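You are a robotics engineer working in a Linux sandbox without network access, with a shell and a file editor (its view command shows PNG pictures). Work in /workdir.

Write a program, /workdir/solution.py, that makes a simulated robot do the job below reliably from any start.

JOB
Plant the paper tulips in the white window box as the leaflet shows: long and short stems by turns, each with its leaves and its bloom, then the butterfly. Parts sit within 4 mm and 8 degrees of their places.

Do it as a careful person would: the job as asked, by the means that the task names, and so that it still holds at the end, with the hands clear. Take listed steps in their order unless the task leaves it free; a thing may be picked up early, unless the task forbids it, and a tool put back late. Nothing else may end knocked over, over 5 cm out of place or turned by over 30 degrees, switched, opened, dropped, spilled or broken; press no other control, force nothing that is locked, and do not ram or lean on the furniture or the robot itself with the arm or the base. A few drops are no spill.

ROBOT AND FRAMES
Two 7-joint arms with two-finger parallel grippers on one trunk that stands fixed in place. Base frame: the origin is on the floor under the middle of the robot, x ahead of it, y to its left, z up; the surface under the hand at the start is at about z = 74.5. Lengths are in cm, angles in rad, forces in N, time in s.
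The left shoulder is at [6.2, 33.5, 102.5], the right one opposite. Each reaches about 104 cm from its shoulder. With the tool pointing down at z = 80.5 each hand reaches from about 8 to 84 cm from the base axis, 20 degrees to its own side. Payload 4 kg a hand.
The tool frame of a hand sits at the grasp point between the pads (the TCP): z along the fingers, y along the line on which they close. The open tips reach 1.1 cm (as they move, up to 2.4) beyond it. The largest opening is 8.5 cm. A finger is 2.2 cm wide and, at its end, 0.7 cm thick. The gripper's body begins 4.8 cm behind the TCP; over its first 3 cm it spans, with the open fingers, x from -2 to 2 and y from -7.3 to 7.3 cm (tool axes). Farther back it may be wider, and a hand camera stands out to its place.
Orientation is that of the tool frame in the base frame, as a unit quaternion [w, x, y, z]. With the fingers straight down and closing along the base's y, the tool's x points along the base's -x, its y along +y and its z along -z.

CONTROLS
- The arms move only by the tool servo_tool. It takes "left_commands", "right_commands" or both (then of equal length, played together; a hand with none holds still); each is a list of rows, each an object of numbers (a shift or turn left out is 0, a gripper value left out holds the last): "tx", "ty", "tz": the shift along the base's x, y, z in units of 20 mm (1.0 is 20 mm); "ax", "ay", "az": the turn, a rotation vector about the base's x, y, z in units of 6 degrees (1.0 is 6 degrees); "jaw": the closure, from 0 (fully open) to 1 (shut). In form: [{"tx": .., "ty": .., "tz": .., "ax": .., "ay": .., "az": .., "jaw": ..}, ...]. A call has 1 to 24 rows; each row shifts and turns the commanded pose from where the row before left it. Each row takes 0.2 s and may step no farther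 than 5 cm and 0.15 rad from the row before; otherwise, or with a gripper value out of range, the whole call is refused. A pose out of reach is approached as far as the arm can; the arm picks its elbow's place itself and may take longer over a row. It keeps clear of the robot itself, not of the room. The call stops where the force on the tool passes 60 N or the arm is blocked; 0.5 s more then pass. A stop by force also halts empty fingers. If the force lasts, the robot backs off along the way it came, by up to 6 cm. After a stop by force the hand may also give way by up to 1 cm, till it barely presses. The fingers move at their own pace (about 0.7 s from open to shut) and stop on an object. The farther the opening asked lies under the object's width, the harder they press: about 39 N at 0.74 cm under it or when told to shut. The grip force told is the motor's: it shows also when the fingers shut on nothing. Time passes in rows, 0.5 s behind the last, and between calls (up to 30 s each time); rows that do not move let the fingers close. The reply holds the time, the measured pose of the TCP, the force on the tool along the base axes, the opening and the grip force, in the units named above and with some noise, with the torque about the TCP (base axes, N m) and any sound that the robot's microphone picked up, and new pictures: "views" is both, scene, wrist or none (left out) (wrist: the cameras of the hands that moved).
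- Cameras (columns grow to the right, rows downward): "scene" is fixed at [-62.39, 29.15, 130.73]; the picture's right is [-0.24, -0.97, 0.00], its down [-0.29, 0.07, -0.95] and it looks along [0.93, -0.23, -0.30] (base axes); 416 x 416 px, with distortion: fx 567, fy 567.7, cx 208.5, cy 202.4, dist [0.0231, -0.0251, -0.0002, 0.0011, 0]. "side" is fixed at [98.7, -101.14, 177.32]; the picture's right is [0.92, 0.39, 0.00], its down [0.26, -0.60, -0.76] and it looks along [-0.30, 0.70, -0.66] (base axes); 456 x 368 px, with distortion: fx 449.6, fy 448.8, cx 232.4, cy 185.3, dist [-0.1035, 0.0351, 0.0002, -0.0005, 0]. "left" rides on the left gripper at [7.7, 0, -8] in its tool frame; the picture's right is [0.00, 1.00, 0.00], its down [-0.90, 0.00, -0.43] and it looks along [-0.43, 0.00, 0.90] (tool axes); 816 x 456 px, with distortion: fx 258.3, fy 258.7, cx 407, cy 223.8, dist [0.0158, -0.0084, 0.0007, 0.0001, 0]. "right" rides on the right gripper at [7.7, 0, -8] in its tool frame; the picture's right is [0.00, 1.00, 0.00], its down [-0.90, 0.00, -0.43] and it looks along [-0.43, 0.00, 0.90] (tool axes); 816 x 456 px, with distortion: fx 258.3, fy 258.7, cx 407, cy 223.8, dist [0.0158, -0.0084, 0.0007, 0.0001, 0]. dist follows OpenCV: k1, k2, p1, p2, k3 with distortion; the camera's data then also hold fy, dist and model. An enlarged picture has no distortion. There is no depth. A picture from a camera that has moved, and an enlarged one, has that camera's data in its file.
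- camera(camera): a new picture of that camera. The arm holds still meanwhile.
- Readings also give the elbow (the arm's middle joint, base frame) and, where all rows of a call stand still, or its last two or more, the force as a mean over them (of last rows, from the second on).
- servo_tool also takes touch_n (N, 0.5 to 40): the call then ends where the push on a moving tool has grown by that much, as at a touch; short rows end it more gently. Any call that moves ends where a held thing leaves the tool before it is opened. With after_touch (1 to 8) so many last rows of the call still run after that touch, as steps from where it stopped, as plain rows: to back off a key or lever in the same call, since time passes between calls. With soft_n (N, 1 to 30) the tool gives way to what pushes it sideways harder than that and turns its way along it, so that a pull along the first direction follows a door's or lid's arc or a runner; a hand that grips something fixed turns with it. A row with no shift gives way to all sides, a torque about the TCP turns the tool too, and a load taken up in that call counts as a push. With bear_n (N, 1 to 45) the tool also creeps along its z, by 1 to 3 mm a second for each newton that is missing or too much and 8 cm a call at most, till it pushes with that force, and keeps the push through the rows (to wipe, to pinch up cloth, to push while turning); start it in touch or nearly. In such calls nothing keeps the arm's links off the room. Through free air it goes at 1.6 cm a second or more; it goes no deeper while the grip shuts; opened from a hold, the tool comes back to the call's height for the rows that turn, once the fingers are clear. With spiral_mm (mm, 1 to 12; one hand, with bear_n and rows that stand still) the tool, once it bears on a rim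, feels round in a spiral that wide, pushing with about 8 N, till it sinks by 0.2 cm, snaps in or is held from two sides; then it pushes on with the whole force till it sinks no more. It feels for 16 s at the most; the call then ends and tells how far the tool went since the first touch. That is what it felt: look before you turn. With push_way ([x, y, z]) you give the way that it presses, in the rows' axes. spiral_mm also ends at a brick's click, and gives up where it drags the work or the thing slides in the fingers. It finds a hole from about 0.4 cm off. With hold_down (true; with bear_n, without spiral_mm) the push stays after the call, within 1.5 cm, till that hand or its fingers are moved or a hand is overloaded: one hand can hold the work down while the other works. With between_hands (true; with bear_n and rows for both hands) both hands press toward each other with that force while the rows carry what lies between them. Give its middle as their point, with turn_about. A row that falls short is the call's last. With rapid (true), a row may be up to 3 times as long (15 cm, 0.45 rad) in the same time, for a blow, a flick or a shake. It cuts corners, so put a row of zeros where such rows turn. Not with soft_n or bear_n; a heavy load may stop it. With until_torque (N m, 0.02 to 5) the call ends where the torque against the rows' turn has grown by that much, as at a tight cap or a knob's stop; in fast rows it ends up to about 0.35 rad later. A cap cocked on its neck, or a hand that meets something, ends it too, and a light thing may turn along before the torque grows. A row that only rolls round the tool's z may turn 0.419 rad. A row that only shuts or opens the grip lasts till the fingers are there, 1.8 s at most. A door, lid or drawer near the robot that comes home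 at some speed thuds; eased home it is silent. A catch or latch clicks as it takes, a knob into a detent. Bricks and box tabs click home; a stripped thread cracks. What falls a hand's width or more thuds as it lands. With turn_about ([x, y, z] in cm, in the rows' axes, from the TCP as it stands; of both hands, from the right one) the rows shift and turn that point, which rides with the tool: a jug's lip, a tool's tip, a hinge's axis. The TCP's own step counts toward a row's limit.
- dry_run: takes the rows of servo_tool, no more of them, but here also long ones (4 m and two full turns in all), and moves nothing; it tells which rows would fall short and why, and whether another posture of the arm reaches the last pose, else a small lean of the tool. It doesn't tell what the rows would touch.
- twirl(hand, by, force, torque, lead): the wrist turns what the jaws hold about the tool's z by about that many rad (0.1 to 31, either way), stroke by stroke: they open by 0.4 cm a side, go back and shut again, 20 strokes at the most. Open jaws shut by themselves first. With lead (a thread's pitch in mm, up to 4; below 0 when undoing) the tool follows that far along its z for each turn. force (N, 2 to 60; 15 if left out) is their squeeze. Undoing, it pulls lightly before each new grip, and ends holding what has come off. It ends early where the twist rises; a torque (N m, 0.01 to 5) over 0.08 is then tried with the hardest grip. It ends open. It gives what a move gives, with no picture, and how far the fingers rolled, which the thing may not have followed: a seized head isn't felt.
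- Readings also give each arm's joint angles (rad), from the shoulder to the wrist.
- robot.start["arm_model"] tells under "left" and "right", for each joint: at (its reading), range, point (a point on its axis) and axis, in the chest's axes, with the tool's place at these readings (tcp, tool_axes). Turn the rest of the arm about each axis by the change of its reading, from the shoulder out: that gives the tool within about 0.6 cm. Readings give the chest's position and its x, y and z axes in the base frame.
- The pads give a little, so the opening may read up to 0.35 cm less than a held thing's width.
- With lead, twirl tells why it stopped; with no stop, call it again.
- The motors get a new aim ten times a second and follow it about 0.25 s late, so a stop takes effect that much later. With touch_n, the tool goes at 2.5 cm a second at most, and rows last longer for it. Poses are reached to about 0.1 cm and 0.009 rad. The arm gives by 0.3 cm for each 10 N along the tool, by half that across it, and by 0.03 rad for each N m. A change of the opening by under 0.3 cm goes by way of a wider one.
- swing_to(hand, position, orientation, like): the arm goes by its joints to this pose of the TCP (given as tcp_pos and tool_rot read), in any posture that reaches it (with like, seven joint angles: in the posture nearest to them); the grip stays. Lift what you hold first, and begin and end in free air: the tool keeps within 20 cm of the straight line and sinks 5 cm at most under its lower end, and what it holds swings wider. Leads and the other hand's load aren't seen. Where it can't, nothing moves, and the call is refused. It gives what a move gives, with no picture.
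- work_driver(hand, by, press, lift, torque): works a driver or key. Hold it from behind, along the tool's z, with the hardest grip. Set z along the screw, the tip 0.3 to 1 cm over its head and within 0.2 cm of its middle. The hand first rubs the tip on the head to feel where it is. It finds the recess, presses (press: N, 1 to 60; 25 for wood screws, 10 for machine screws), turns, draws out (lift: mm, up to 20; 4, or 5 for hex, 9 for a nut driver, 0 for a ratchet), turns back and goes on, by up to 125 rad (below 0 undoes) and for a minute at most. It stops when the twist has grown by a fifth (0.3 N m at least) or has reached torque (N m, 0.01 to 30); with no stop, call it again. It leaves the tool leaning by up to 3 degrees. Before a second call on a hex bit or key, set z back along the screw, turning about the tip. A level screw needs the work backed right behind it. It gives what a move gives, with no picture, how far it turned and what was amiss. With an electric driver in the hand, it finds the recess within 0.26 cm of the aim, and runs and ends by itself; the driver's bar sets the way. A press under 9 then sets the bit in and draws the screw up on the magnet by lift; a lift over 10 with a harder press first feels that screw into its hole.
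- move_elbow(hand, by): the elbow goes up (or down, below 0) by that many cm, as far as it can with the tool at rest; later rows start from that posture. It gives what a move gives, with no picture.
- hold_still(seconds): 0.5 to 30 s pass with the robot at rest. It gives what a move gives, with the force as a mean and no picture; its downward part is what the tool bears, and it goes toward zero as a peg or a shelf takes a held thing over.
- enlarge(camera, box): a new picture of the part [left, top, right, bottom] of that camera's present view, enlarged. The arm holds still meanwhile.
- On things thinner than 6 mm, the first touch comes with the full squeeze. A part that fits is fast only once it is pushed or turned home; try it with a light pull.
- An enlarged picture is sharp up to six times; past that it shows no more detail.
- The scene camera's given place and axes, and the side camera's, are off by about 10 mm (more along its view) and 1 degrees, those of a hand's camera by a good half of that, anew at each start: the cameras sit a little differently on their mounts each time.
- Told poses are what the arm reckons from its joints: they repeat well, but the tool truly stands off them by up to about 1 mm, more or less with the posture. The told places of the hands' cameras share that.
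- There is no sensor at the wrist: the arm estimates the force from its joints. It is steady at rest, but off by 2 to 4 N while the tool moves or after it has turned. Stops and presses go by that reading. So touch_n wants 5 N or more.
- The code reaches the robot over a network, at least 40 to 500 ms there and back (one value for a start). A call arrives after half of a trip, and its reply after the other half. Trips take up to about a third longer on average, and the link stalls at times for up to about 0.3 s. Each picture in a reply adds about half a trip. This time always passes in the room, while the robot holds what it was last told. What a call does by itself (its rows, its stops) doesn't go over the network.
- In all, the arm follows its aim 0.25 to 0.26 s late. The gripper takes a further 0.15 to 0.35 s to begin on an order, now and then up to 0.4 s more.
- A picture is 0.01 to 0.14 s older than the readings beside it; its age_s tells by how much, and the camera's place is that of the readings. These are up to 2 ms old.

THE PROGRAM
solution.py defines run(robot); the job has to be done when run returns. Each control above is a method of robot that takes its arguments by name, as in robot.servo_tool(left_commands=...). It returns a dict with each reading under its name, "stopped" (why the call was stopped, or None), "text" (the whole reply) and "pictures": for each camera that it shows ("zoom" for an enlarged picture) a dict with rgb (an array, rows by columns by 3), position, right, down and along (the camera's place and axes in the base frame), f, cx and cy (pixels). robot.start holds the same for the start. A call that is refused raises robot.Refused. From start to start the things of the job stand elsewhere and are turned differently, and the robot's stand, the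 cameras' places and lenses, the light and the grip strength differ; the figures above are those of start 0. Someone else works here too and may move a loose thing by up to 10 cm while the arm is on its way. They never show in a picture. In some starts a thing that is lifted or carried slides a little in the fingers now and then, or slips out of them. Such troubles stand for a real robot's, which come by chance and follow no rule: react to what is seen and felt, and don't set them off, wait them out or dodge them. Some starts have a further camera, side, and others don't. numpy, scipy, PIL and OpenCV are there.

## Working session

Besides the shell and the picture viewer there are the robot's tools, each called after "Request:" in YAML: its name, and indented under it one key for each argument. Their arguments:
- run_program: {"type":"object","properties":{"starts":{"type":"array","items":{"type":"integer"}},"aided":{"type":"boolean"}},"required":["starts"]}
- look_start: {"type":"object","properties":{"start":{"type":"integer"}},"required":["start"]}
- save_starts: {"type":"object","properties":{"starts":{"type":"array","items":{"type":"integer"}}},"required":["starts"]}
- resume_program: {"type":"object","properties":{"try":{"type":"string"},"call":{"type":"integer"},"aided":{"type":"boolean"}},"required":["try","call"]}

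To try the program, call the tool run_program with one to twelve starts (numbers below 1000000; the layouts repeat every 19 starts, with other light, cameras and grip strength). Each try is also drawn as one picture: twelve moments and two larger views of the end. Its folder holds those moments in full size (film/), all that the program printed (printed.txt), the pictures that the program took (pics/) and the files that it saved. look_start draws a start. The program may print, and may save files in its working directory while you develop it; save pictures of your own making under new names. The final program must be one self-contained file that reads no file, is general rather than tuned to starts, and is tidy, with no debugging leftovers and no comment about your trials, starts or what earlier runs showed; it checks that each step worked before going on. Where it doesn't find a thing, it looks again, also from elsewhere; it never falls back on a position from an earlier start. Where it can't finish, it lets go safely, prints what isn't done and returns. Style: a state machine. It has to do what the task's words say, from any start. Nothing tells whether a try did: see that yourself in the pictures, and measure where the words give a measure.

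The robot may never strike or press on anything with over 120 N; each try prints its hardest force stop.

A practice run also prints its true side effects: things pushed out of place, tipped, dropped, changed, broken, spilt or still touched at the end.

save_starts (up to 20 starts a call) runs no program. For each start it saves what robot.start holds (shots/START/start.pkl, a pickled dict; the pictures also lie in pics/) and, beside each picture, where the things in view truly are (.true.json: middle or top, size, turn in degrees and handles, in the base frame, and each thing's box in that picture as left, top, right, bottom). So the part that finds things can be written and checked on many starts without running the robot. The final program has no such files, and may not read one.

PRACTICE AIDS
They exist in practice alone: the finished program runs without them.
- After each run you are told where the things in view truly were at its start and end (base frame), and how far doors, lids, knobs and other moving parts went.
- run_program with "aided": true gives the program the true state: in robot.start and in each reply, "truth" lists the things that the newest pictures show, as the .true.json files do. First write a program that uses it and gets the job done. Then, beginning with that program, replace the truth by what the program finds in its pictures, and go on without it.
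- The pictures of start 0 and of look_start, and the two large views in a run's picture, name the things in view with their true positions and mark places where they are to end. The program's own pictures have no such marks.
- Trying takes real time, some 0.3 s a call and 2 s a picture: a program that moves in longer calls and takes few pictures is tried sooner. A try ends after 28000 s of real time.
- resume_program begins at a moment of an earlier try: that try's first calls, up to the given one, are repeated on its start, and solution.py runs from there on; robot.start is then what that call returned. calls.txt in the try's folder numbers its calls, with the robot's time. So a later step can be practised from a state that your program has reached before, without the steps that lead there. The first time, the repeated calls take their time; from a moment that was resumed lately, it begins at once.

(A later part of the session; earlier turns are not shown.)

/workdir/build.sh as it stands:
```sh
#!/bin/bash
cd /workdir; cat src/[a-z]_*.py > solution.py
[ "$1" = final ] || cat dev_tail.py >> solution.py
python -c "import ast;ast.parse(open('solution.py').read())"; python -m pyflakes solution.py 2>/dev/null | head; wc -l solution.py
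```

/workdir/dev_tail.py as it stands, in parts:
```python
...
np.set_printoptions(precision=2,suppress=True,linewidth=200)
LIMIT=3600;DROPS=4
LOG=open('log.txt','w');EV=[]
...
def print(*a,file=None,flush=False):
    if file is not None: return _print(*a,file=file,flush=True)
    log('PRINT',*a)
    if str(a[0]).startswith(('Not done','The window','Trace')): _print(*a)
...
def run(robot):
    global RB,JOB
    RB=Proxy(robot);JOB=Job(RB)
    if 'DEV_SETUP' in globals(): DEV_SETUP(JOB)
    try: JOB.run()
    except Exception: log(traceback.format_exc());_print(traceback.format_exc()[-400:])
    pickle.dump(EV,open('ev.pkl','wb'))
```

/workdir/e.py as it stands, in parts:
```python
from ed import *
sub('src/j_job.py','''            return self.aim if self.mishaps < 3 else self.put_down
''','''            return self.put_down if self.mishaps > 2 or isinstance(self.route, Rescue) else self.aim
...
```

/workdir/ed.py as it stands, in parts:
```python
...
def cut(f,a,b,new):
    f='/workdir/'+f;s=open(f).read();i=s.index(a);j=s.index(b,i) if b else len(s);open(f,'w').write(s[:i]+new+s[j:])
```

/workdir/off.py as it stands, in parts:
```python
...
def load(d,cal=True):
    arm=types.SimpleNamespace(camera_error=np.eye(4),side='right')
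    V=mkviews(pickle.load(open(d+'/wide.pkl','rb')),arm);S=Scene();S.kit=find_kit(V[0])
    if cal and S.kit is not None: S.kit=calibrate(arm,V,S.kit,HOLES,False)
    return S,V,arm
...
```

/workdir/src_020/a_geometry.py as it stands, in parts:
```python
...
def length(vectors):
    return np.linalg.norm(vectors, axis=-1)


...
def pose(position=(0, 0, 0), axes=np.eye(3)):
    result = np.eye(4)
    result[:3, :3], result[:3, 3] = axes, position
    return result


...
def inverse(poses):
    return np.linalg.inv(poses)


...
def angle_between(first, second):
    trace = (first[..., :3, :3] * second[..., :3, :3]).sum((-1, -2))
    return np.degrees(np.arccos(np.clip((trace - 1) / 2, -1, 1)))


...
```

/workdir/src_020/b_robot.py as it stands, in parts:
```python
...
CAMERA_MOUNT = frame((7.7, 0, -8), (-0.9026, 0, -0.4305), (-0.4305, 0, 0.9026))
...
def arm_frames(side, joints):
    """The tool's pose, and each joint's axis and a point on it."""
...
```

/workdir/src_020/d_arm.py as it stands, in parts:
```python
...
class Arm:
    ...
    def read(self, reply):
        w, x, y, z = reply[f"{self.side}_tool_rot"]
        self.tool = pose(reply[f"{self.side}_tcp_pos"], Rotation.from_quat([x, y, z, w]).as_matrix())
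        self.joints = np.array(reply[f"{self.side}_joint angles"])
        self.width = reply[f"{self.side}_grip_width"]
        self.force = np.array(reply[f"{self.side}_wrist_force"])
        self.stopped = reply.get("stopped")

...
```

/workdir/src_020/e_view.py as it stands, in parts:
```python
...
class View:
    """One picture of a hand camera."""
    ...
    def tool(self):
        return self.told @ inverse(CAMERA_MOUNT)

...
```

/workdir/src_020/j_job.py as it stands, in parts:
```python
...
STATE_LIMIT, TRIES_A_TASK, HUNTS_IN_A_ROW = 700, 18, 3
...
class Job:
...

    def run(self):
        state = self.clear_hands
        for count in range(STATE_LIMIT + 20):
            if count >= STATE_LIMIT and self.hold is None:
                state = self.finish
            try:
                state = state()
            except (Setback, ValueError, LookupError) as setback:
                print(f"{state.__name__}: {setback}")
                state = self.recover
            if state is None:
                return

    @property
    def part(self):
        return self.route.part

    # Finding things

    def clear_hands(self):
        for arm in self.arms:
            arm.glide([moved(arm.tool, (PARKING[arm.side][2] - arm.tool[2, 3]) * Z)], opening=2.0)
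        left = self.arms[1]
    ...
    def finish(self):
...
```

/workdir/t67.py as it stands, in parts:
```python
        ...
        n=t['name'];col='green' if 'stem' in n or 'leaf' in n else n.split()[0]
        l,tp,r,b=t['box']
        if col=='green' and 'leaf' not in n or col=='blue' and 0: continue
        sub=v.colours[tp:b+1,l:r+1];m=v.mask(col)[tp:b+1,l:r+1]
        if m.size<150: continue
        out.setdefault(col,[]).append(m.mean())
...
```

View /workdir/tmp/a.png

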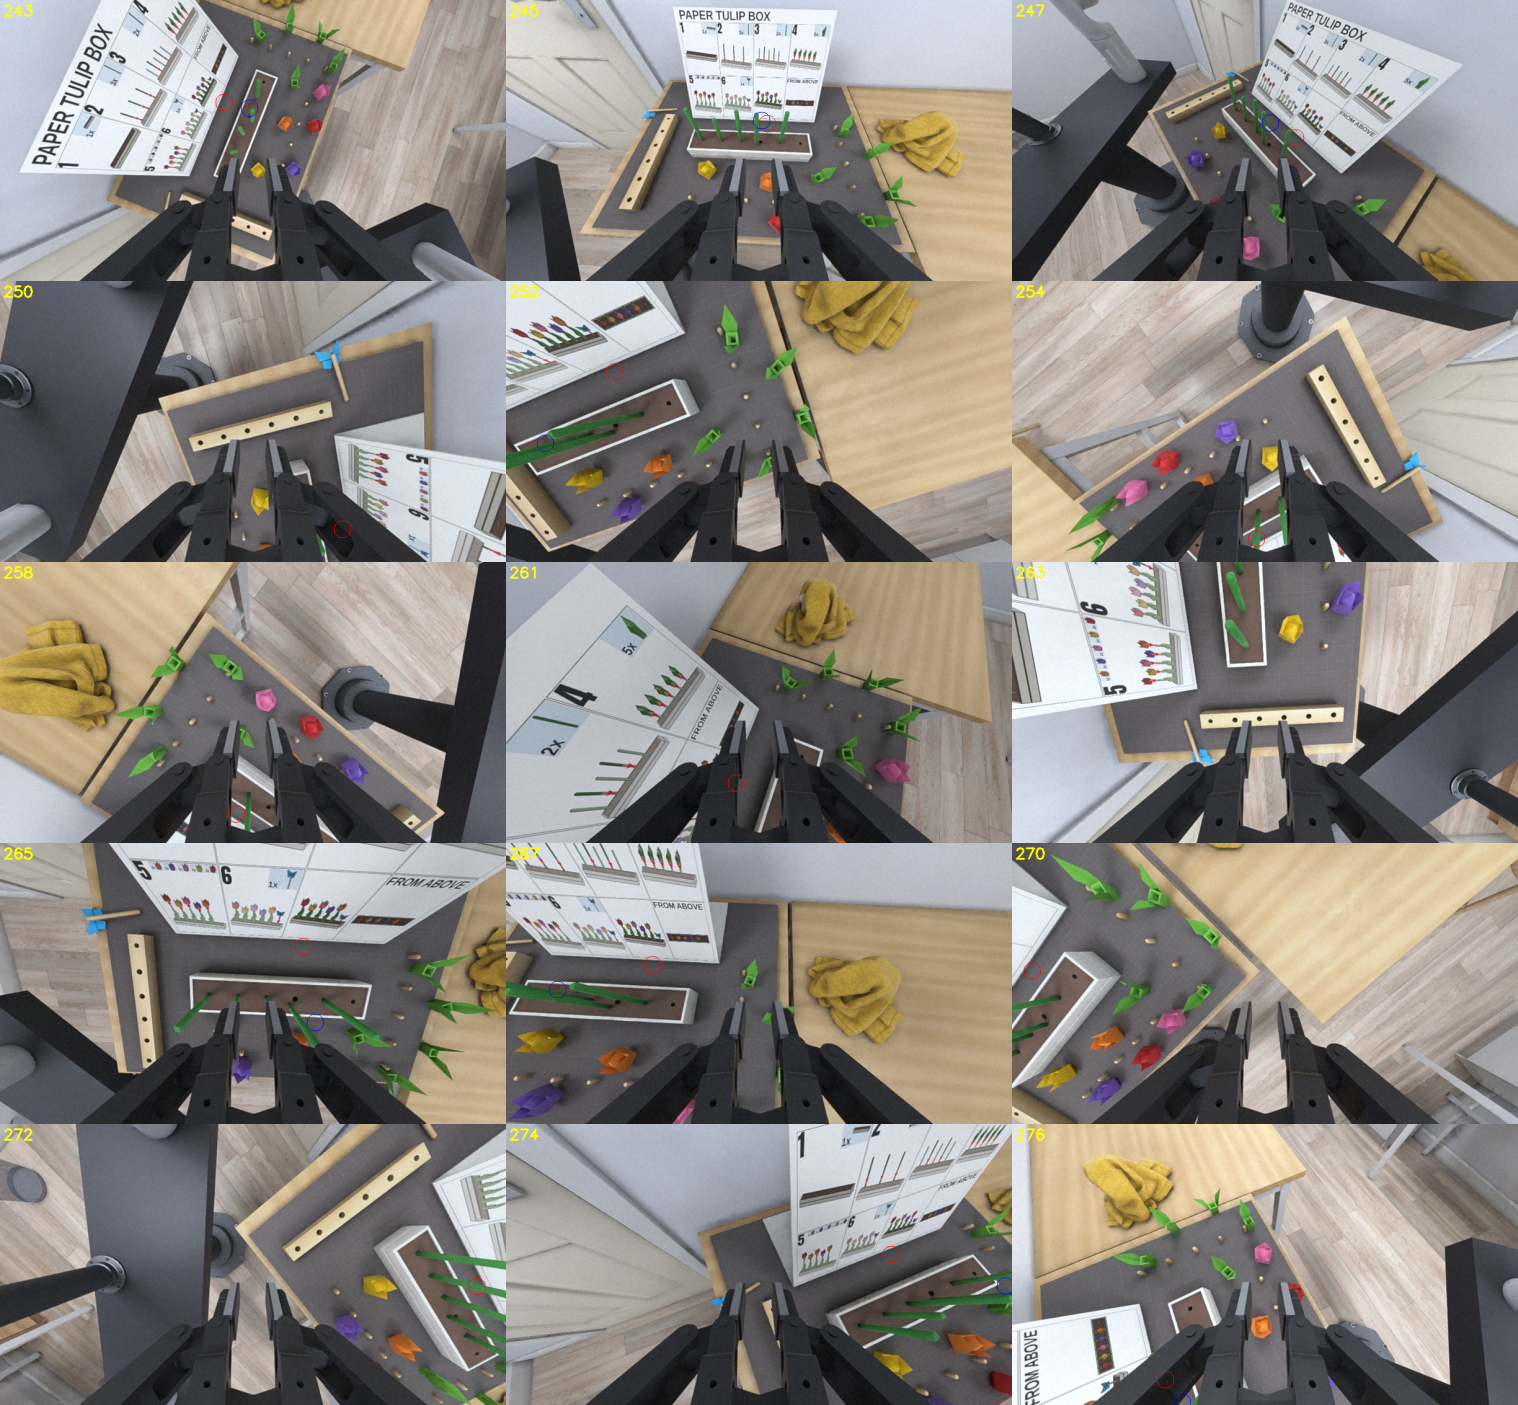

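```bash
cd /workdir && sed -i "s/        l,tp,r,b=t\['box'\]/        if 'box' not in t: continue\n        l,tp,r,b=t['box']/" t67.py && python t67.py
```

```text
1000 [237. 224. 209.] {'red': 0.6, 'green': 0.39, 'yellow': 0.68, 'pink': 0.71, 'purple': 0.71, 'orange': 0.63, 'blue': 0.15}
1001 [214. 200. 178.] {'red': 0.68, 'yellow': 0.59, 'green': 0.34, 'pink': 0.52, 'purple': 0.76, 'orange': 0.65, 'blue': 0.13}
1002 [190. 181. 169.] {'green': 0.29, 'red': 0.0, 'pink': 0.73, 'orange': 0.79, 'blue': 0.13}
1003 [211. 202. 191.] {'green': 0.33, 'red': 0.63, 'yellow': 0.31, 'pink': 0.55, 'purple': 0.63, 'orange': 0.52}
1004 [184. 174. 164.] {'green': 0.36, 'red': 0.61, 'yellow': 0.63, 'pink': 0.59, 'purple': 0.65, 'orange': 0.64, 'blue': 0.15}
1005 [245. 224. 199.] {'red': 0.69, 'green': 0.36, 'yellow': 0.62, 'pink': 0.7, 'purple': 0.64, 'orange': 0.7, 'blue': 0.13}
1006 [218. 222. 228.] {'green': 0.41}
1007 [196. 197. 186.] {'red': 0.58, 'green': 0.4, 'yellow': 0.59, 'purple': 0.59, 'orange': 0.57, 'blue': 0.09}
1008 [242. 225. 209.] {'green': 0.32, 'red': 0.62, 'yellow': 0.61, 'pink': 0.72, 'purple': 0.71, 'orange': 0.66, 'blue': 0.11}
1009 [203. 195. 182.] {'red': 0.36, 'yellow': 0.63, 'green': 0.41, 'purple': 0.67, 'orange': 0.58, 'blue': 0.13}
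1010 [251. 246. 234.] {'green': 0.44, 'red': 0.63, 'yellow': 0.57, 'pink': 0.75, 'purple': 0.69, 'orange': 0.7, 'blue': 0.06}
1011 [228. 207. 185.] {'green': 0.36, 'red': 0.74, 'yellow': 0.61, 'pink': 0.67, 'purple': 0.68, 'orange': 0.69, 'blue': 0.14}
1012 [195. 178. 162.] {'green': 0.4, 'red': 0.47, 'yellow': 0.59, 'purple': 0.58, 'orange': 0.54, 'blue': 0.13}
1013 [229. 209. 185.] {'green': 0.34, 'red': 0.58, 'yellow': 0.61, 'purple': 0.53, 'orange': 0.53}
1014 [215. 208. 195.] {'green': 0.47, 'red': 0.56, 'yellow': 0.57, 'pink': 0.67, 'purple': 0.69, 'orange': 0.61, 'blue': 0.21}
1015 [214. 196. 179.] {'green': 0.31, 'red': 0.63, 'yellow': 0.68, 'pink': 0.77, 'purple': 0.66, 'orange': 0.67, 'blue': 0.14}
1016 [196. 182. 167.] {'red': 0.61, 'green': 0.47, 'yellow': 0.69, 'pink': 0.68, 'purple': 0.66, 'orange': 0.62, 'blue': 0.16}
1017 [196. 194. 191.] {'green': 0.33, 'red': 0.63, 'yellow': 0.6, 'purple': 0.62, 'orange': 0.66, 'blue': 0.17}
1018 [201. 199. 195.] {'green': 0.42, 'red': 0.62, 'pink': 0.67, 'purple': 0.76, 'orange': 0.71, 'blue': 0.15}
1019 [186. 168. 155.] {'red': 0.65, 'green': 0.34, 'yellow': 0.72, 'pink': 0.67, 'purple': 0.67, 'orange': 0.63, 'blue': 0.13}
1020 [210. 197. 181.] {'red': 0.71, 'yellow': 0.56, 'green': 0.35, 'pink': 0.75, 'purple': 0.8, 'orange': 0.6, 'blue': 0.09}
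1021 [238. 236. 239.] {'green': 0.45}
1022 [242. 222. 198.] {'green': 0.47, 'red': 0.62, 'yellow': 0.61, 'pink': 0.72, 'purple': 0.64, 'orange': 0.63, 'blue': 0.17}
1023 [225. 204. 186.] {'green': 0.47, 'red': 0.62, 'yellow': 0.59, 'pink': 0.65, 'purple': 0.67, 'orange': 0.62}
1024 [253. 249. 223.] {'red': 0.63, 'yellow': 0.62, 'green': 0.44, 'pink': 0.63, 'purple': 0.63, 'orange': 0.68, 'blue': 0.17}
1025 [229. 213. 198.] {'red': 0.67, 'green': 0.35, 'yellow': 0.61, 'purple': 0.0, 'blue': 0.15}
1026 [222. 205. 184.] {'red': 0.63, 'green': 0.41, 'yellow': 0.66, 'pink': 0.45, 'purple': 0.62, 'orange': 0.61, 'blue': 0.14}
1027 [238. 222. 201.] {'green': 0.35, 'red': 0.64, 'yellow': 0.61, 'pink': 0.7, 'purple': 0.69, 'orange': 0.69}
1028 [249. 233. 210.] {'green': 0.42, 'red': 0.63, 'yellow': 0.59, 'pink': 0.44, 'purple': 0.65, 'orange': 0.66, 'blue': 0.09}
1029 [235. 230. 206.] {'green': 0.48, 'red': 0.61, 'yellow': 0.57, 'pink': 0.66, 'purple': 0.66, 'orange': 0.68, 'blue': 0.11}
1030 [238. 211. 189.] {'green': 0.51, 'red': 0.68, 'yellow': 0.61, 'pink': 0.74, 'purple': 0.7, 'orange': 0.66, 'blue': 0.14}
1031 [216. 204. 189.] {'red': 0.59, 'yellow': 0.66, 'green': 0.43, 'pink': 0.19, 'purple': 0.78, 'orange': 0.62, 'blue': 0.17}
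1032 [187. 181. 170.] {'red': 0.66, 'green': 0.32, 'yellow': 0.62, 'pink': 0.65, 'purple': 0.67, 'orange': 0.6, 'blue': 0.16}
1033 [212. 195. 188.] {'red': 0.56, 'green': 0.55, 'yellow': 0.62, 'pink': 0.74, 'purple': 0.66, 'orange': 0.62, 'blue': 0.21}
1034 [246. 236. 217.] {'green': 0.36, 'red': 0.69, 'yellow': 0.59, 'pink': 0.77, 'purple': 0.69, 'orange': 0.65, 'blue': 0.15}
1035 [230. 222. 205.] {'green': 0.52, 'red': 0.55, 'yellow': 0.57, 'purple': 0.55, 'orange': 0.48}
1036 [228. 217. 213.] {'green': 0.32, 'red': 0.65, 'yellow': 0.61, 'purple': 0.62, 'orange': 0.7, 'blue': 0.18}
1037 [220. 216. 218.] {'green': 0.38}
1038 [223. 200. 182.] {'red': 0.64, 'green': 0.33, 'yellow': 0.73, 'pink': 0.66, 'purple': 0.71, 'orange': 0.7, 'blue': 0.14}
1039 [213. 194. 166.] {'red': 0.66, 'yellow': 0.58, 'green': 0.35, 'pink': 0.68, 'purple': 0.68, 'orange': 0.65, 'blue': 0.09}Traceback (most recent call last):
  File "/workdir/t67.py", line 24, in <module>
    a=cv2.resize(e[3],(110,110));b=cv2.resize(e[4].astype(np.uint8)*255,(110,110),interpolation=0)
cv2.error: OpenCV(4.12.0) /io/opencv/modules/imgproc/src/resize.cpp:4208: error: (-215:Assertion failed) !ssize.empty() in function 'resize'
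```

```bash
cd /workdir && sed -i "s/        if m.size<150: continue/        if m.size<150 or l<0 or tp<0: continue/" t67.py && python t67.py >/dev/null && echo ok
```

```text
ok
```

View /workdir/tmp/a.png

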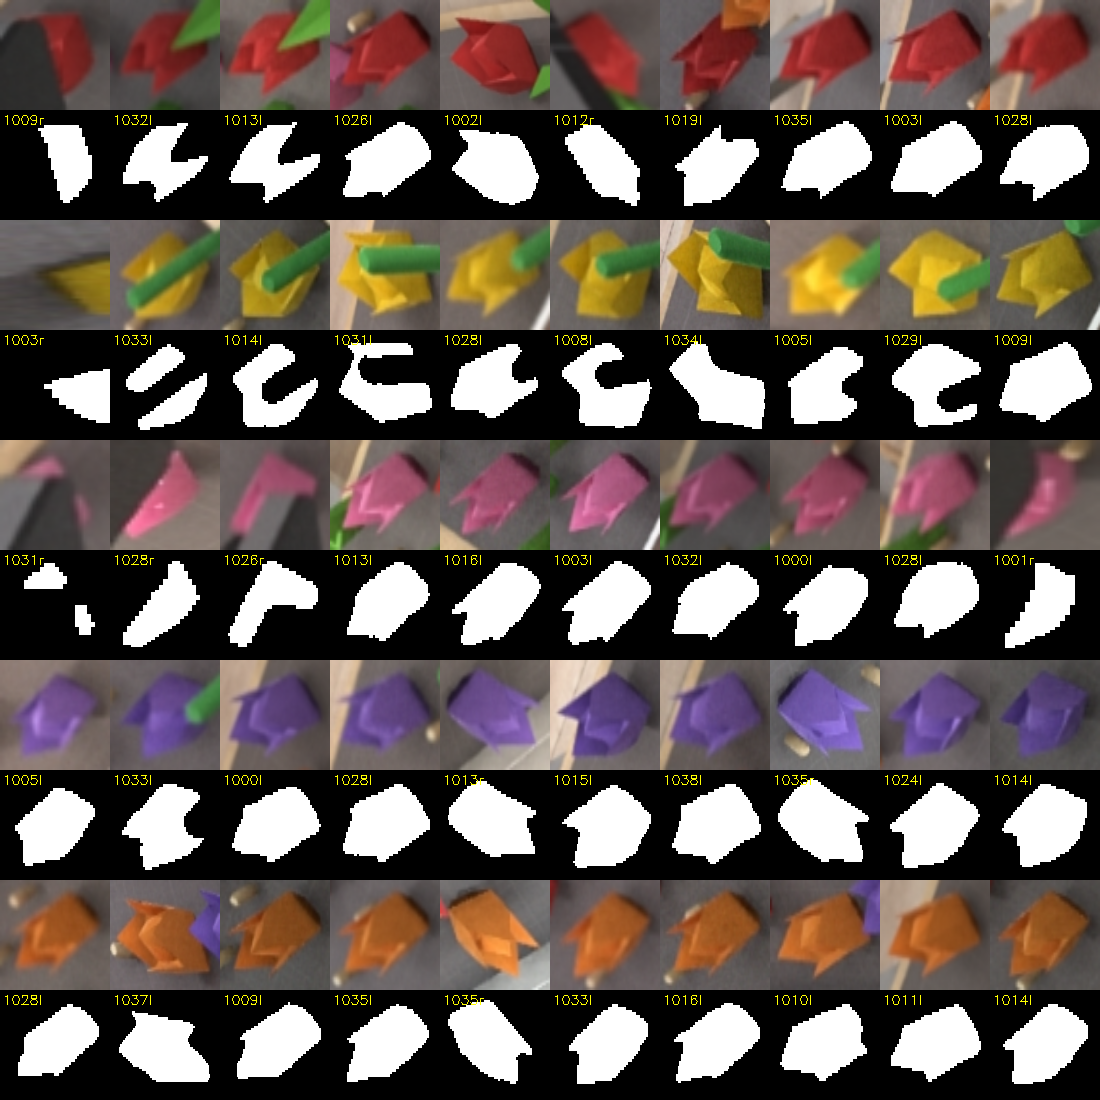

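```bash
cd /workdir && cat > t68.py <<'EOF'
exec(open('off.py').read())
R=[]
for s in list(range(19))+list(range(1000,1040)):
    st=pickle.load(open(f'shots/{s}/start.pkl','rb'))
    for side in ('right','left'):
        a=Arm(types.SimpleNamespace(start=st),side);P=st['pictures'][side];v=View(P,a)
        T=arm_frames(side,a.joints)[0]
        R.append([*P['rgb'].shape[:2],P['f'],length((v.tool-a.tool)[:3,3]),angle_between(v.tool,a.tool),length((T-a.tool)[:3,3]),angle_between(T,a.tool),*a.tool[:3,3],*st['chest position'],a.width])
R=np.array(R);print(R[::2].min(0),R[::2].max(0),R[1::2].min(0),R[1::2].max(0),sep='\n')
EOF
python t68.py; grep -n "start" ksim.py | head
```

```text
[456.   816.   258.3    0.02   0.03   0.01   0.03  31.59 -65.09 101.13  -0.02  -0.02 102.46   8.5 ]
[456.   816.   258.3    0.38   0.2    0.15   0.22  53.31   1.96 111.55   0.02   0.03 102.5    8.53]
[456.   816.   258.3    0.05   0.03   0.01   0.03  38.71   7.89 101.12  -0.02  -0.02 102.46   8.5 ]
[456.   816.   258.3    0.4    0.23   0.09   0.15  53.74  51.8  111.75   0.02   0.03 102.5    8.53]
18:        s.start=pickle.load(open(f'/workdir/shots/{n%19}/start.pkl','rb'));s.t=0;s.held=None;s.swings=0;s.log=[]
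19:        s.j={h:np.array(s.start[h+'_joint angles']) for h in SHOULDERS};s.w={h:8.52 for h in SHOULDERS}
20:        s.cmd={h:arm_frames(h,s.j[h])[0] for h in SHOULDERS};s.start=s.reply();s.min=(9,);s.truth={};s.carry=[]
```

```bash
cd /workdir && cat > t69.py <<'EOF'
exec(open('off.py').read())
for d in sorted(glob.glob('runs/020_*')+glob.glob('runs/019_start2*')):
    EV=pickle.load(open(d+'/ev.pkl','rb'));last={};O={}
    for e in EV:
        if e[0]=='move':
            w,x,y,z=e[7];last[e[2]]=pose(e[3],Rotation.from_quat([x,y,z,w]).as_matrix())
        if e[0]=='view' and e[3] in last: O.setdefault(e[3],[]).append(np.r_[(inverse(last[e[3]])@e[2]['told'])[:3,3]-CAMERA_MOUNT[:3,3],e[2]['focal']*0])
    print(d,{k:(np.median(v,0)[:3],np.std(v,0)[:3]) for k,v in O.items()})
EOF
python t69.py; python - <<'EOF'
import pickle,numpy as np
exec(open('/workdir/off.py').read())
for s in (1000,1001,1002,1003,1004,1005):
    st=pickle.load(open(f'/workdir/shots/{s}/start.pkl','rb'))
    for side in ('right','left'):
        a=Arm(types.SimpleNamespace(start=st),side);P=st['pictures'][side];v=View(P,a)
        print(s,side,(inverse(a.tool)@v.told)[:3,3])
EOF
```

```text
runs/019_start20 {'right': (array([-0.02,  0.03, -0.05]), array([0.05, 0.04, 0.03])), 'left': (array([-0.05, -0.03,  0.04]), array([0.04, 0.05, 0.05]))}
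runs/019_start21 {'right': (array([0.06, 0.05, 0.01]), array([0.04, 0.06, 0.03])), 'left': (array([0.01, 0.04, 0.07]), array([0.05, 0.07, 0.04]))}
runs/019_start22 {'right': (array([ 0.04, -0.03, -0.01]), array([0.06, 0.05, 0.04])), 'left': (array([-0.01,  0.04,  0.04]), array([0.04, 0.03, 0.04]))}
runs/019_start23 {'right': (array([ 0.  , -0.04, -0.02]), array([0.04, 0.05, 0.04]))}
runs/019_start25 {'right': (array([ 0.04, -0.01, -0.  ]), array([0.04, 0.05, 0.03])), 'left': (array([-0.03, -0.03,  0.04]), array([0.04, 0.04, 0.04]))}
runs/019_start27 {'right': (array([-0.02, -0.04, -0.03]), array([0.06, 0.06, 0.05]))}
runs/019_start28 {'right': (array([-0.03,  0.02, -0.05]), array([0.05, 0.06, 0.04]))}
runs/019_start29 {'right': (array([-0.03, -0.03, -0.02]), array([0.04, 0.04, 0.04]))}
runs/020_start37 {'right': (array([-0.03, -0.02, -0.02]), array([0.05, 0.04, 0.03]))}
runs/020_start38 {'right': (array([-0.01,  0.04, -0.03]), array([0.04, 0.04, 0.03])), 'left': (array([-0.04, -0.02,  0.02]), array([0.05, 0.04, 0.04]))}
runs/020_start39 {'right': (array([ 0.03, -0.07, -0.03]), array([0.06, 0.05, 0.05])), 'left': (array([0.03, 0.02, 0.09]), array([0.04, 0.05, 0.03]))}
runs/020_start40 {'right': (array([-0.01, -0.04, -0.02]), array([0.04, 0.05, 0.04])), 'left': (array([-0.01, -0.01,  0.05]), array([0.04, 0.04, 0.03]))}
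runs/020_start41 {'right': (array([-0.02,  0.04, -0.04]), array([0.05, 0.05, 0.03])), 'left': (array([-0.02, -0.04,  0.05]), array([0.03, 0.03, 0.03]))}
runs/020_start42 {'right': (array([0.07, 0.  , 0.02]), array([0.07, 0.06, 0.05]))}
1000 right [ 7.73  0.07 -8.03]
1000 left [ 7.63 -0.07 -7.97]
1001 right [ 7.68 -0.02 -8.01]
1001 left [ 7.73 -0.02 -7.98]
1002 right [ 7.74 -0.04 -8.05]
1002 left [ 7.65  0.05 -7.98]
1003 right [ 7.65 -0.04 -8.01]
1003 left [ 7.74  0.05 -7.96]
1004 right [ 7.67 -0.05 -8.04]
1004 left [ 7.73  0.04 -7.97]
1005 right [ 7.73  0.05 -8.05]
1005 left [ 7.63 -0.08 -7.94]
```

```bash
cd /workdir && cat > /tmp/e4.py <<'EOF'
from ed import *
cut('src/j_job.py','''    def run(self):
        state = self.clear_hands''','''    @property
    def part(self):''','''    def run(self):
        state, steps = self.clear_hands, 0
        while state != self.finish and steps < STATE_LIMIT:
            state, steps = self.step(state), steps + 1
        if self.hold is not None:
            self.step(self.put_down)
            self.step(self.release)
        self.finish()

    def step(self, state):
        try:
            return state()
        except (Setback, ValueError, LookupError) as setback:
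            print(f"{state.__name__}: {setback}")
            return self.recover

''')
EOF
cat ed.py; PYTHONPATH=. python /tmp/e4.py; sed -n 38,65p src/j_job.py; sed -i 's/^LIMIT=3600;DROPS=4/LIMIT=3600;DROPS=0/' dev_tail.py; ./build.sh; export OMP_NUM_THREADS=1; timeout 500 python ksim.py 3 | tail -5
```

```text
def sub(f,a,b,n=1):
    f='/workdir/'+f;s=open(f).read();assert s.count(a)>=1,(f,a);open(f,'w').write(s.replace(a,b) if n==0 else s.replace(a,b,n))
def cut(f,a,b,new):
    f='/workdir/'+f;s=open(f).read();i=s.index(a);j=s.index(b,i) if b else len(s);open(f,'w').write(s[:i]+new+s[j:])
        self.reviewed, self.cleared, self.foreseen = Once(), Once(), Once()
        self.route = self.picks = self.pick = None
        self.failed = []
        self.hold = self.station = self.spot = self.mouth = None
        self.misses = self.mishaps = 0

    def run(self):
        state, steps = self.clear_hands, 0
        while state != self.finish and steps < STATE_LIMIT:
            state, steps = self.step(state), steps + 1
        if self.hold is not None:
            self.step(self.put_down)
            self.step(self.release)
        self.finish()

    def step(self, state):
        try:
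            return state()
        except (Setback, ValueError, LookupError) as setback:
            print(f"{state.__name__}: {setback}")
            return self.recover

    @property
    def part(self):
        return self.route.part

    # Finding things

2582 solution.py
OK  L3 picks 17 t 705 swings 31 gap (0.28, 'grasp', 'leaf pair') carry n 721 z 20/34 off 0.00 cpu 45 {'heldswing': 3}
  pick butterfly[-18  -7   1] l c16.1 w0.8 t20 a-43
    -> [-14  -6   0] up1.0 t70 a150
```

```bash
cd /workdir && ./build.sh final && rm -rf src_021 && cp -r src src_021 && cp solution.py final_021.py && grep -n "open(\|pickle\|truth\|import " solution.py; awk '{ if (length($0)>135) c++ } END {print c" lines over 135"}' solution.py; ls runs/020_start42
```

```text
2464 solution.py
7:from collections import Counter
8:from dataclasses import dataclass, field, replace
9:from functools import cached_property, lru_cache
10:from heapq import heappop, heappush
11:from itertools import chain, combinations, islice, product
13:import cv2
14:import numpy as np
15:from scipy import ndimage
16:from scipy.optimize import least_squares
17:from scipy.spatial import ConvexHull, cKDTree
18:from scipy.spatial.transform import Rotation
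3 lines over 135
calls.txt
ev.pkl
film
film.png
log.txt
pics
printed.txt
solution.py
```

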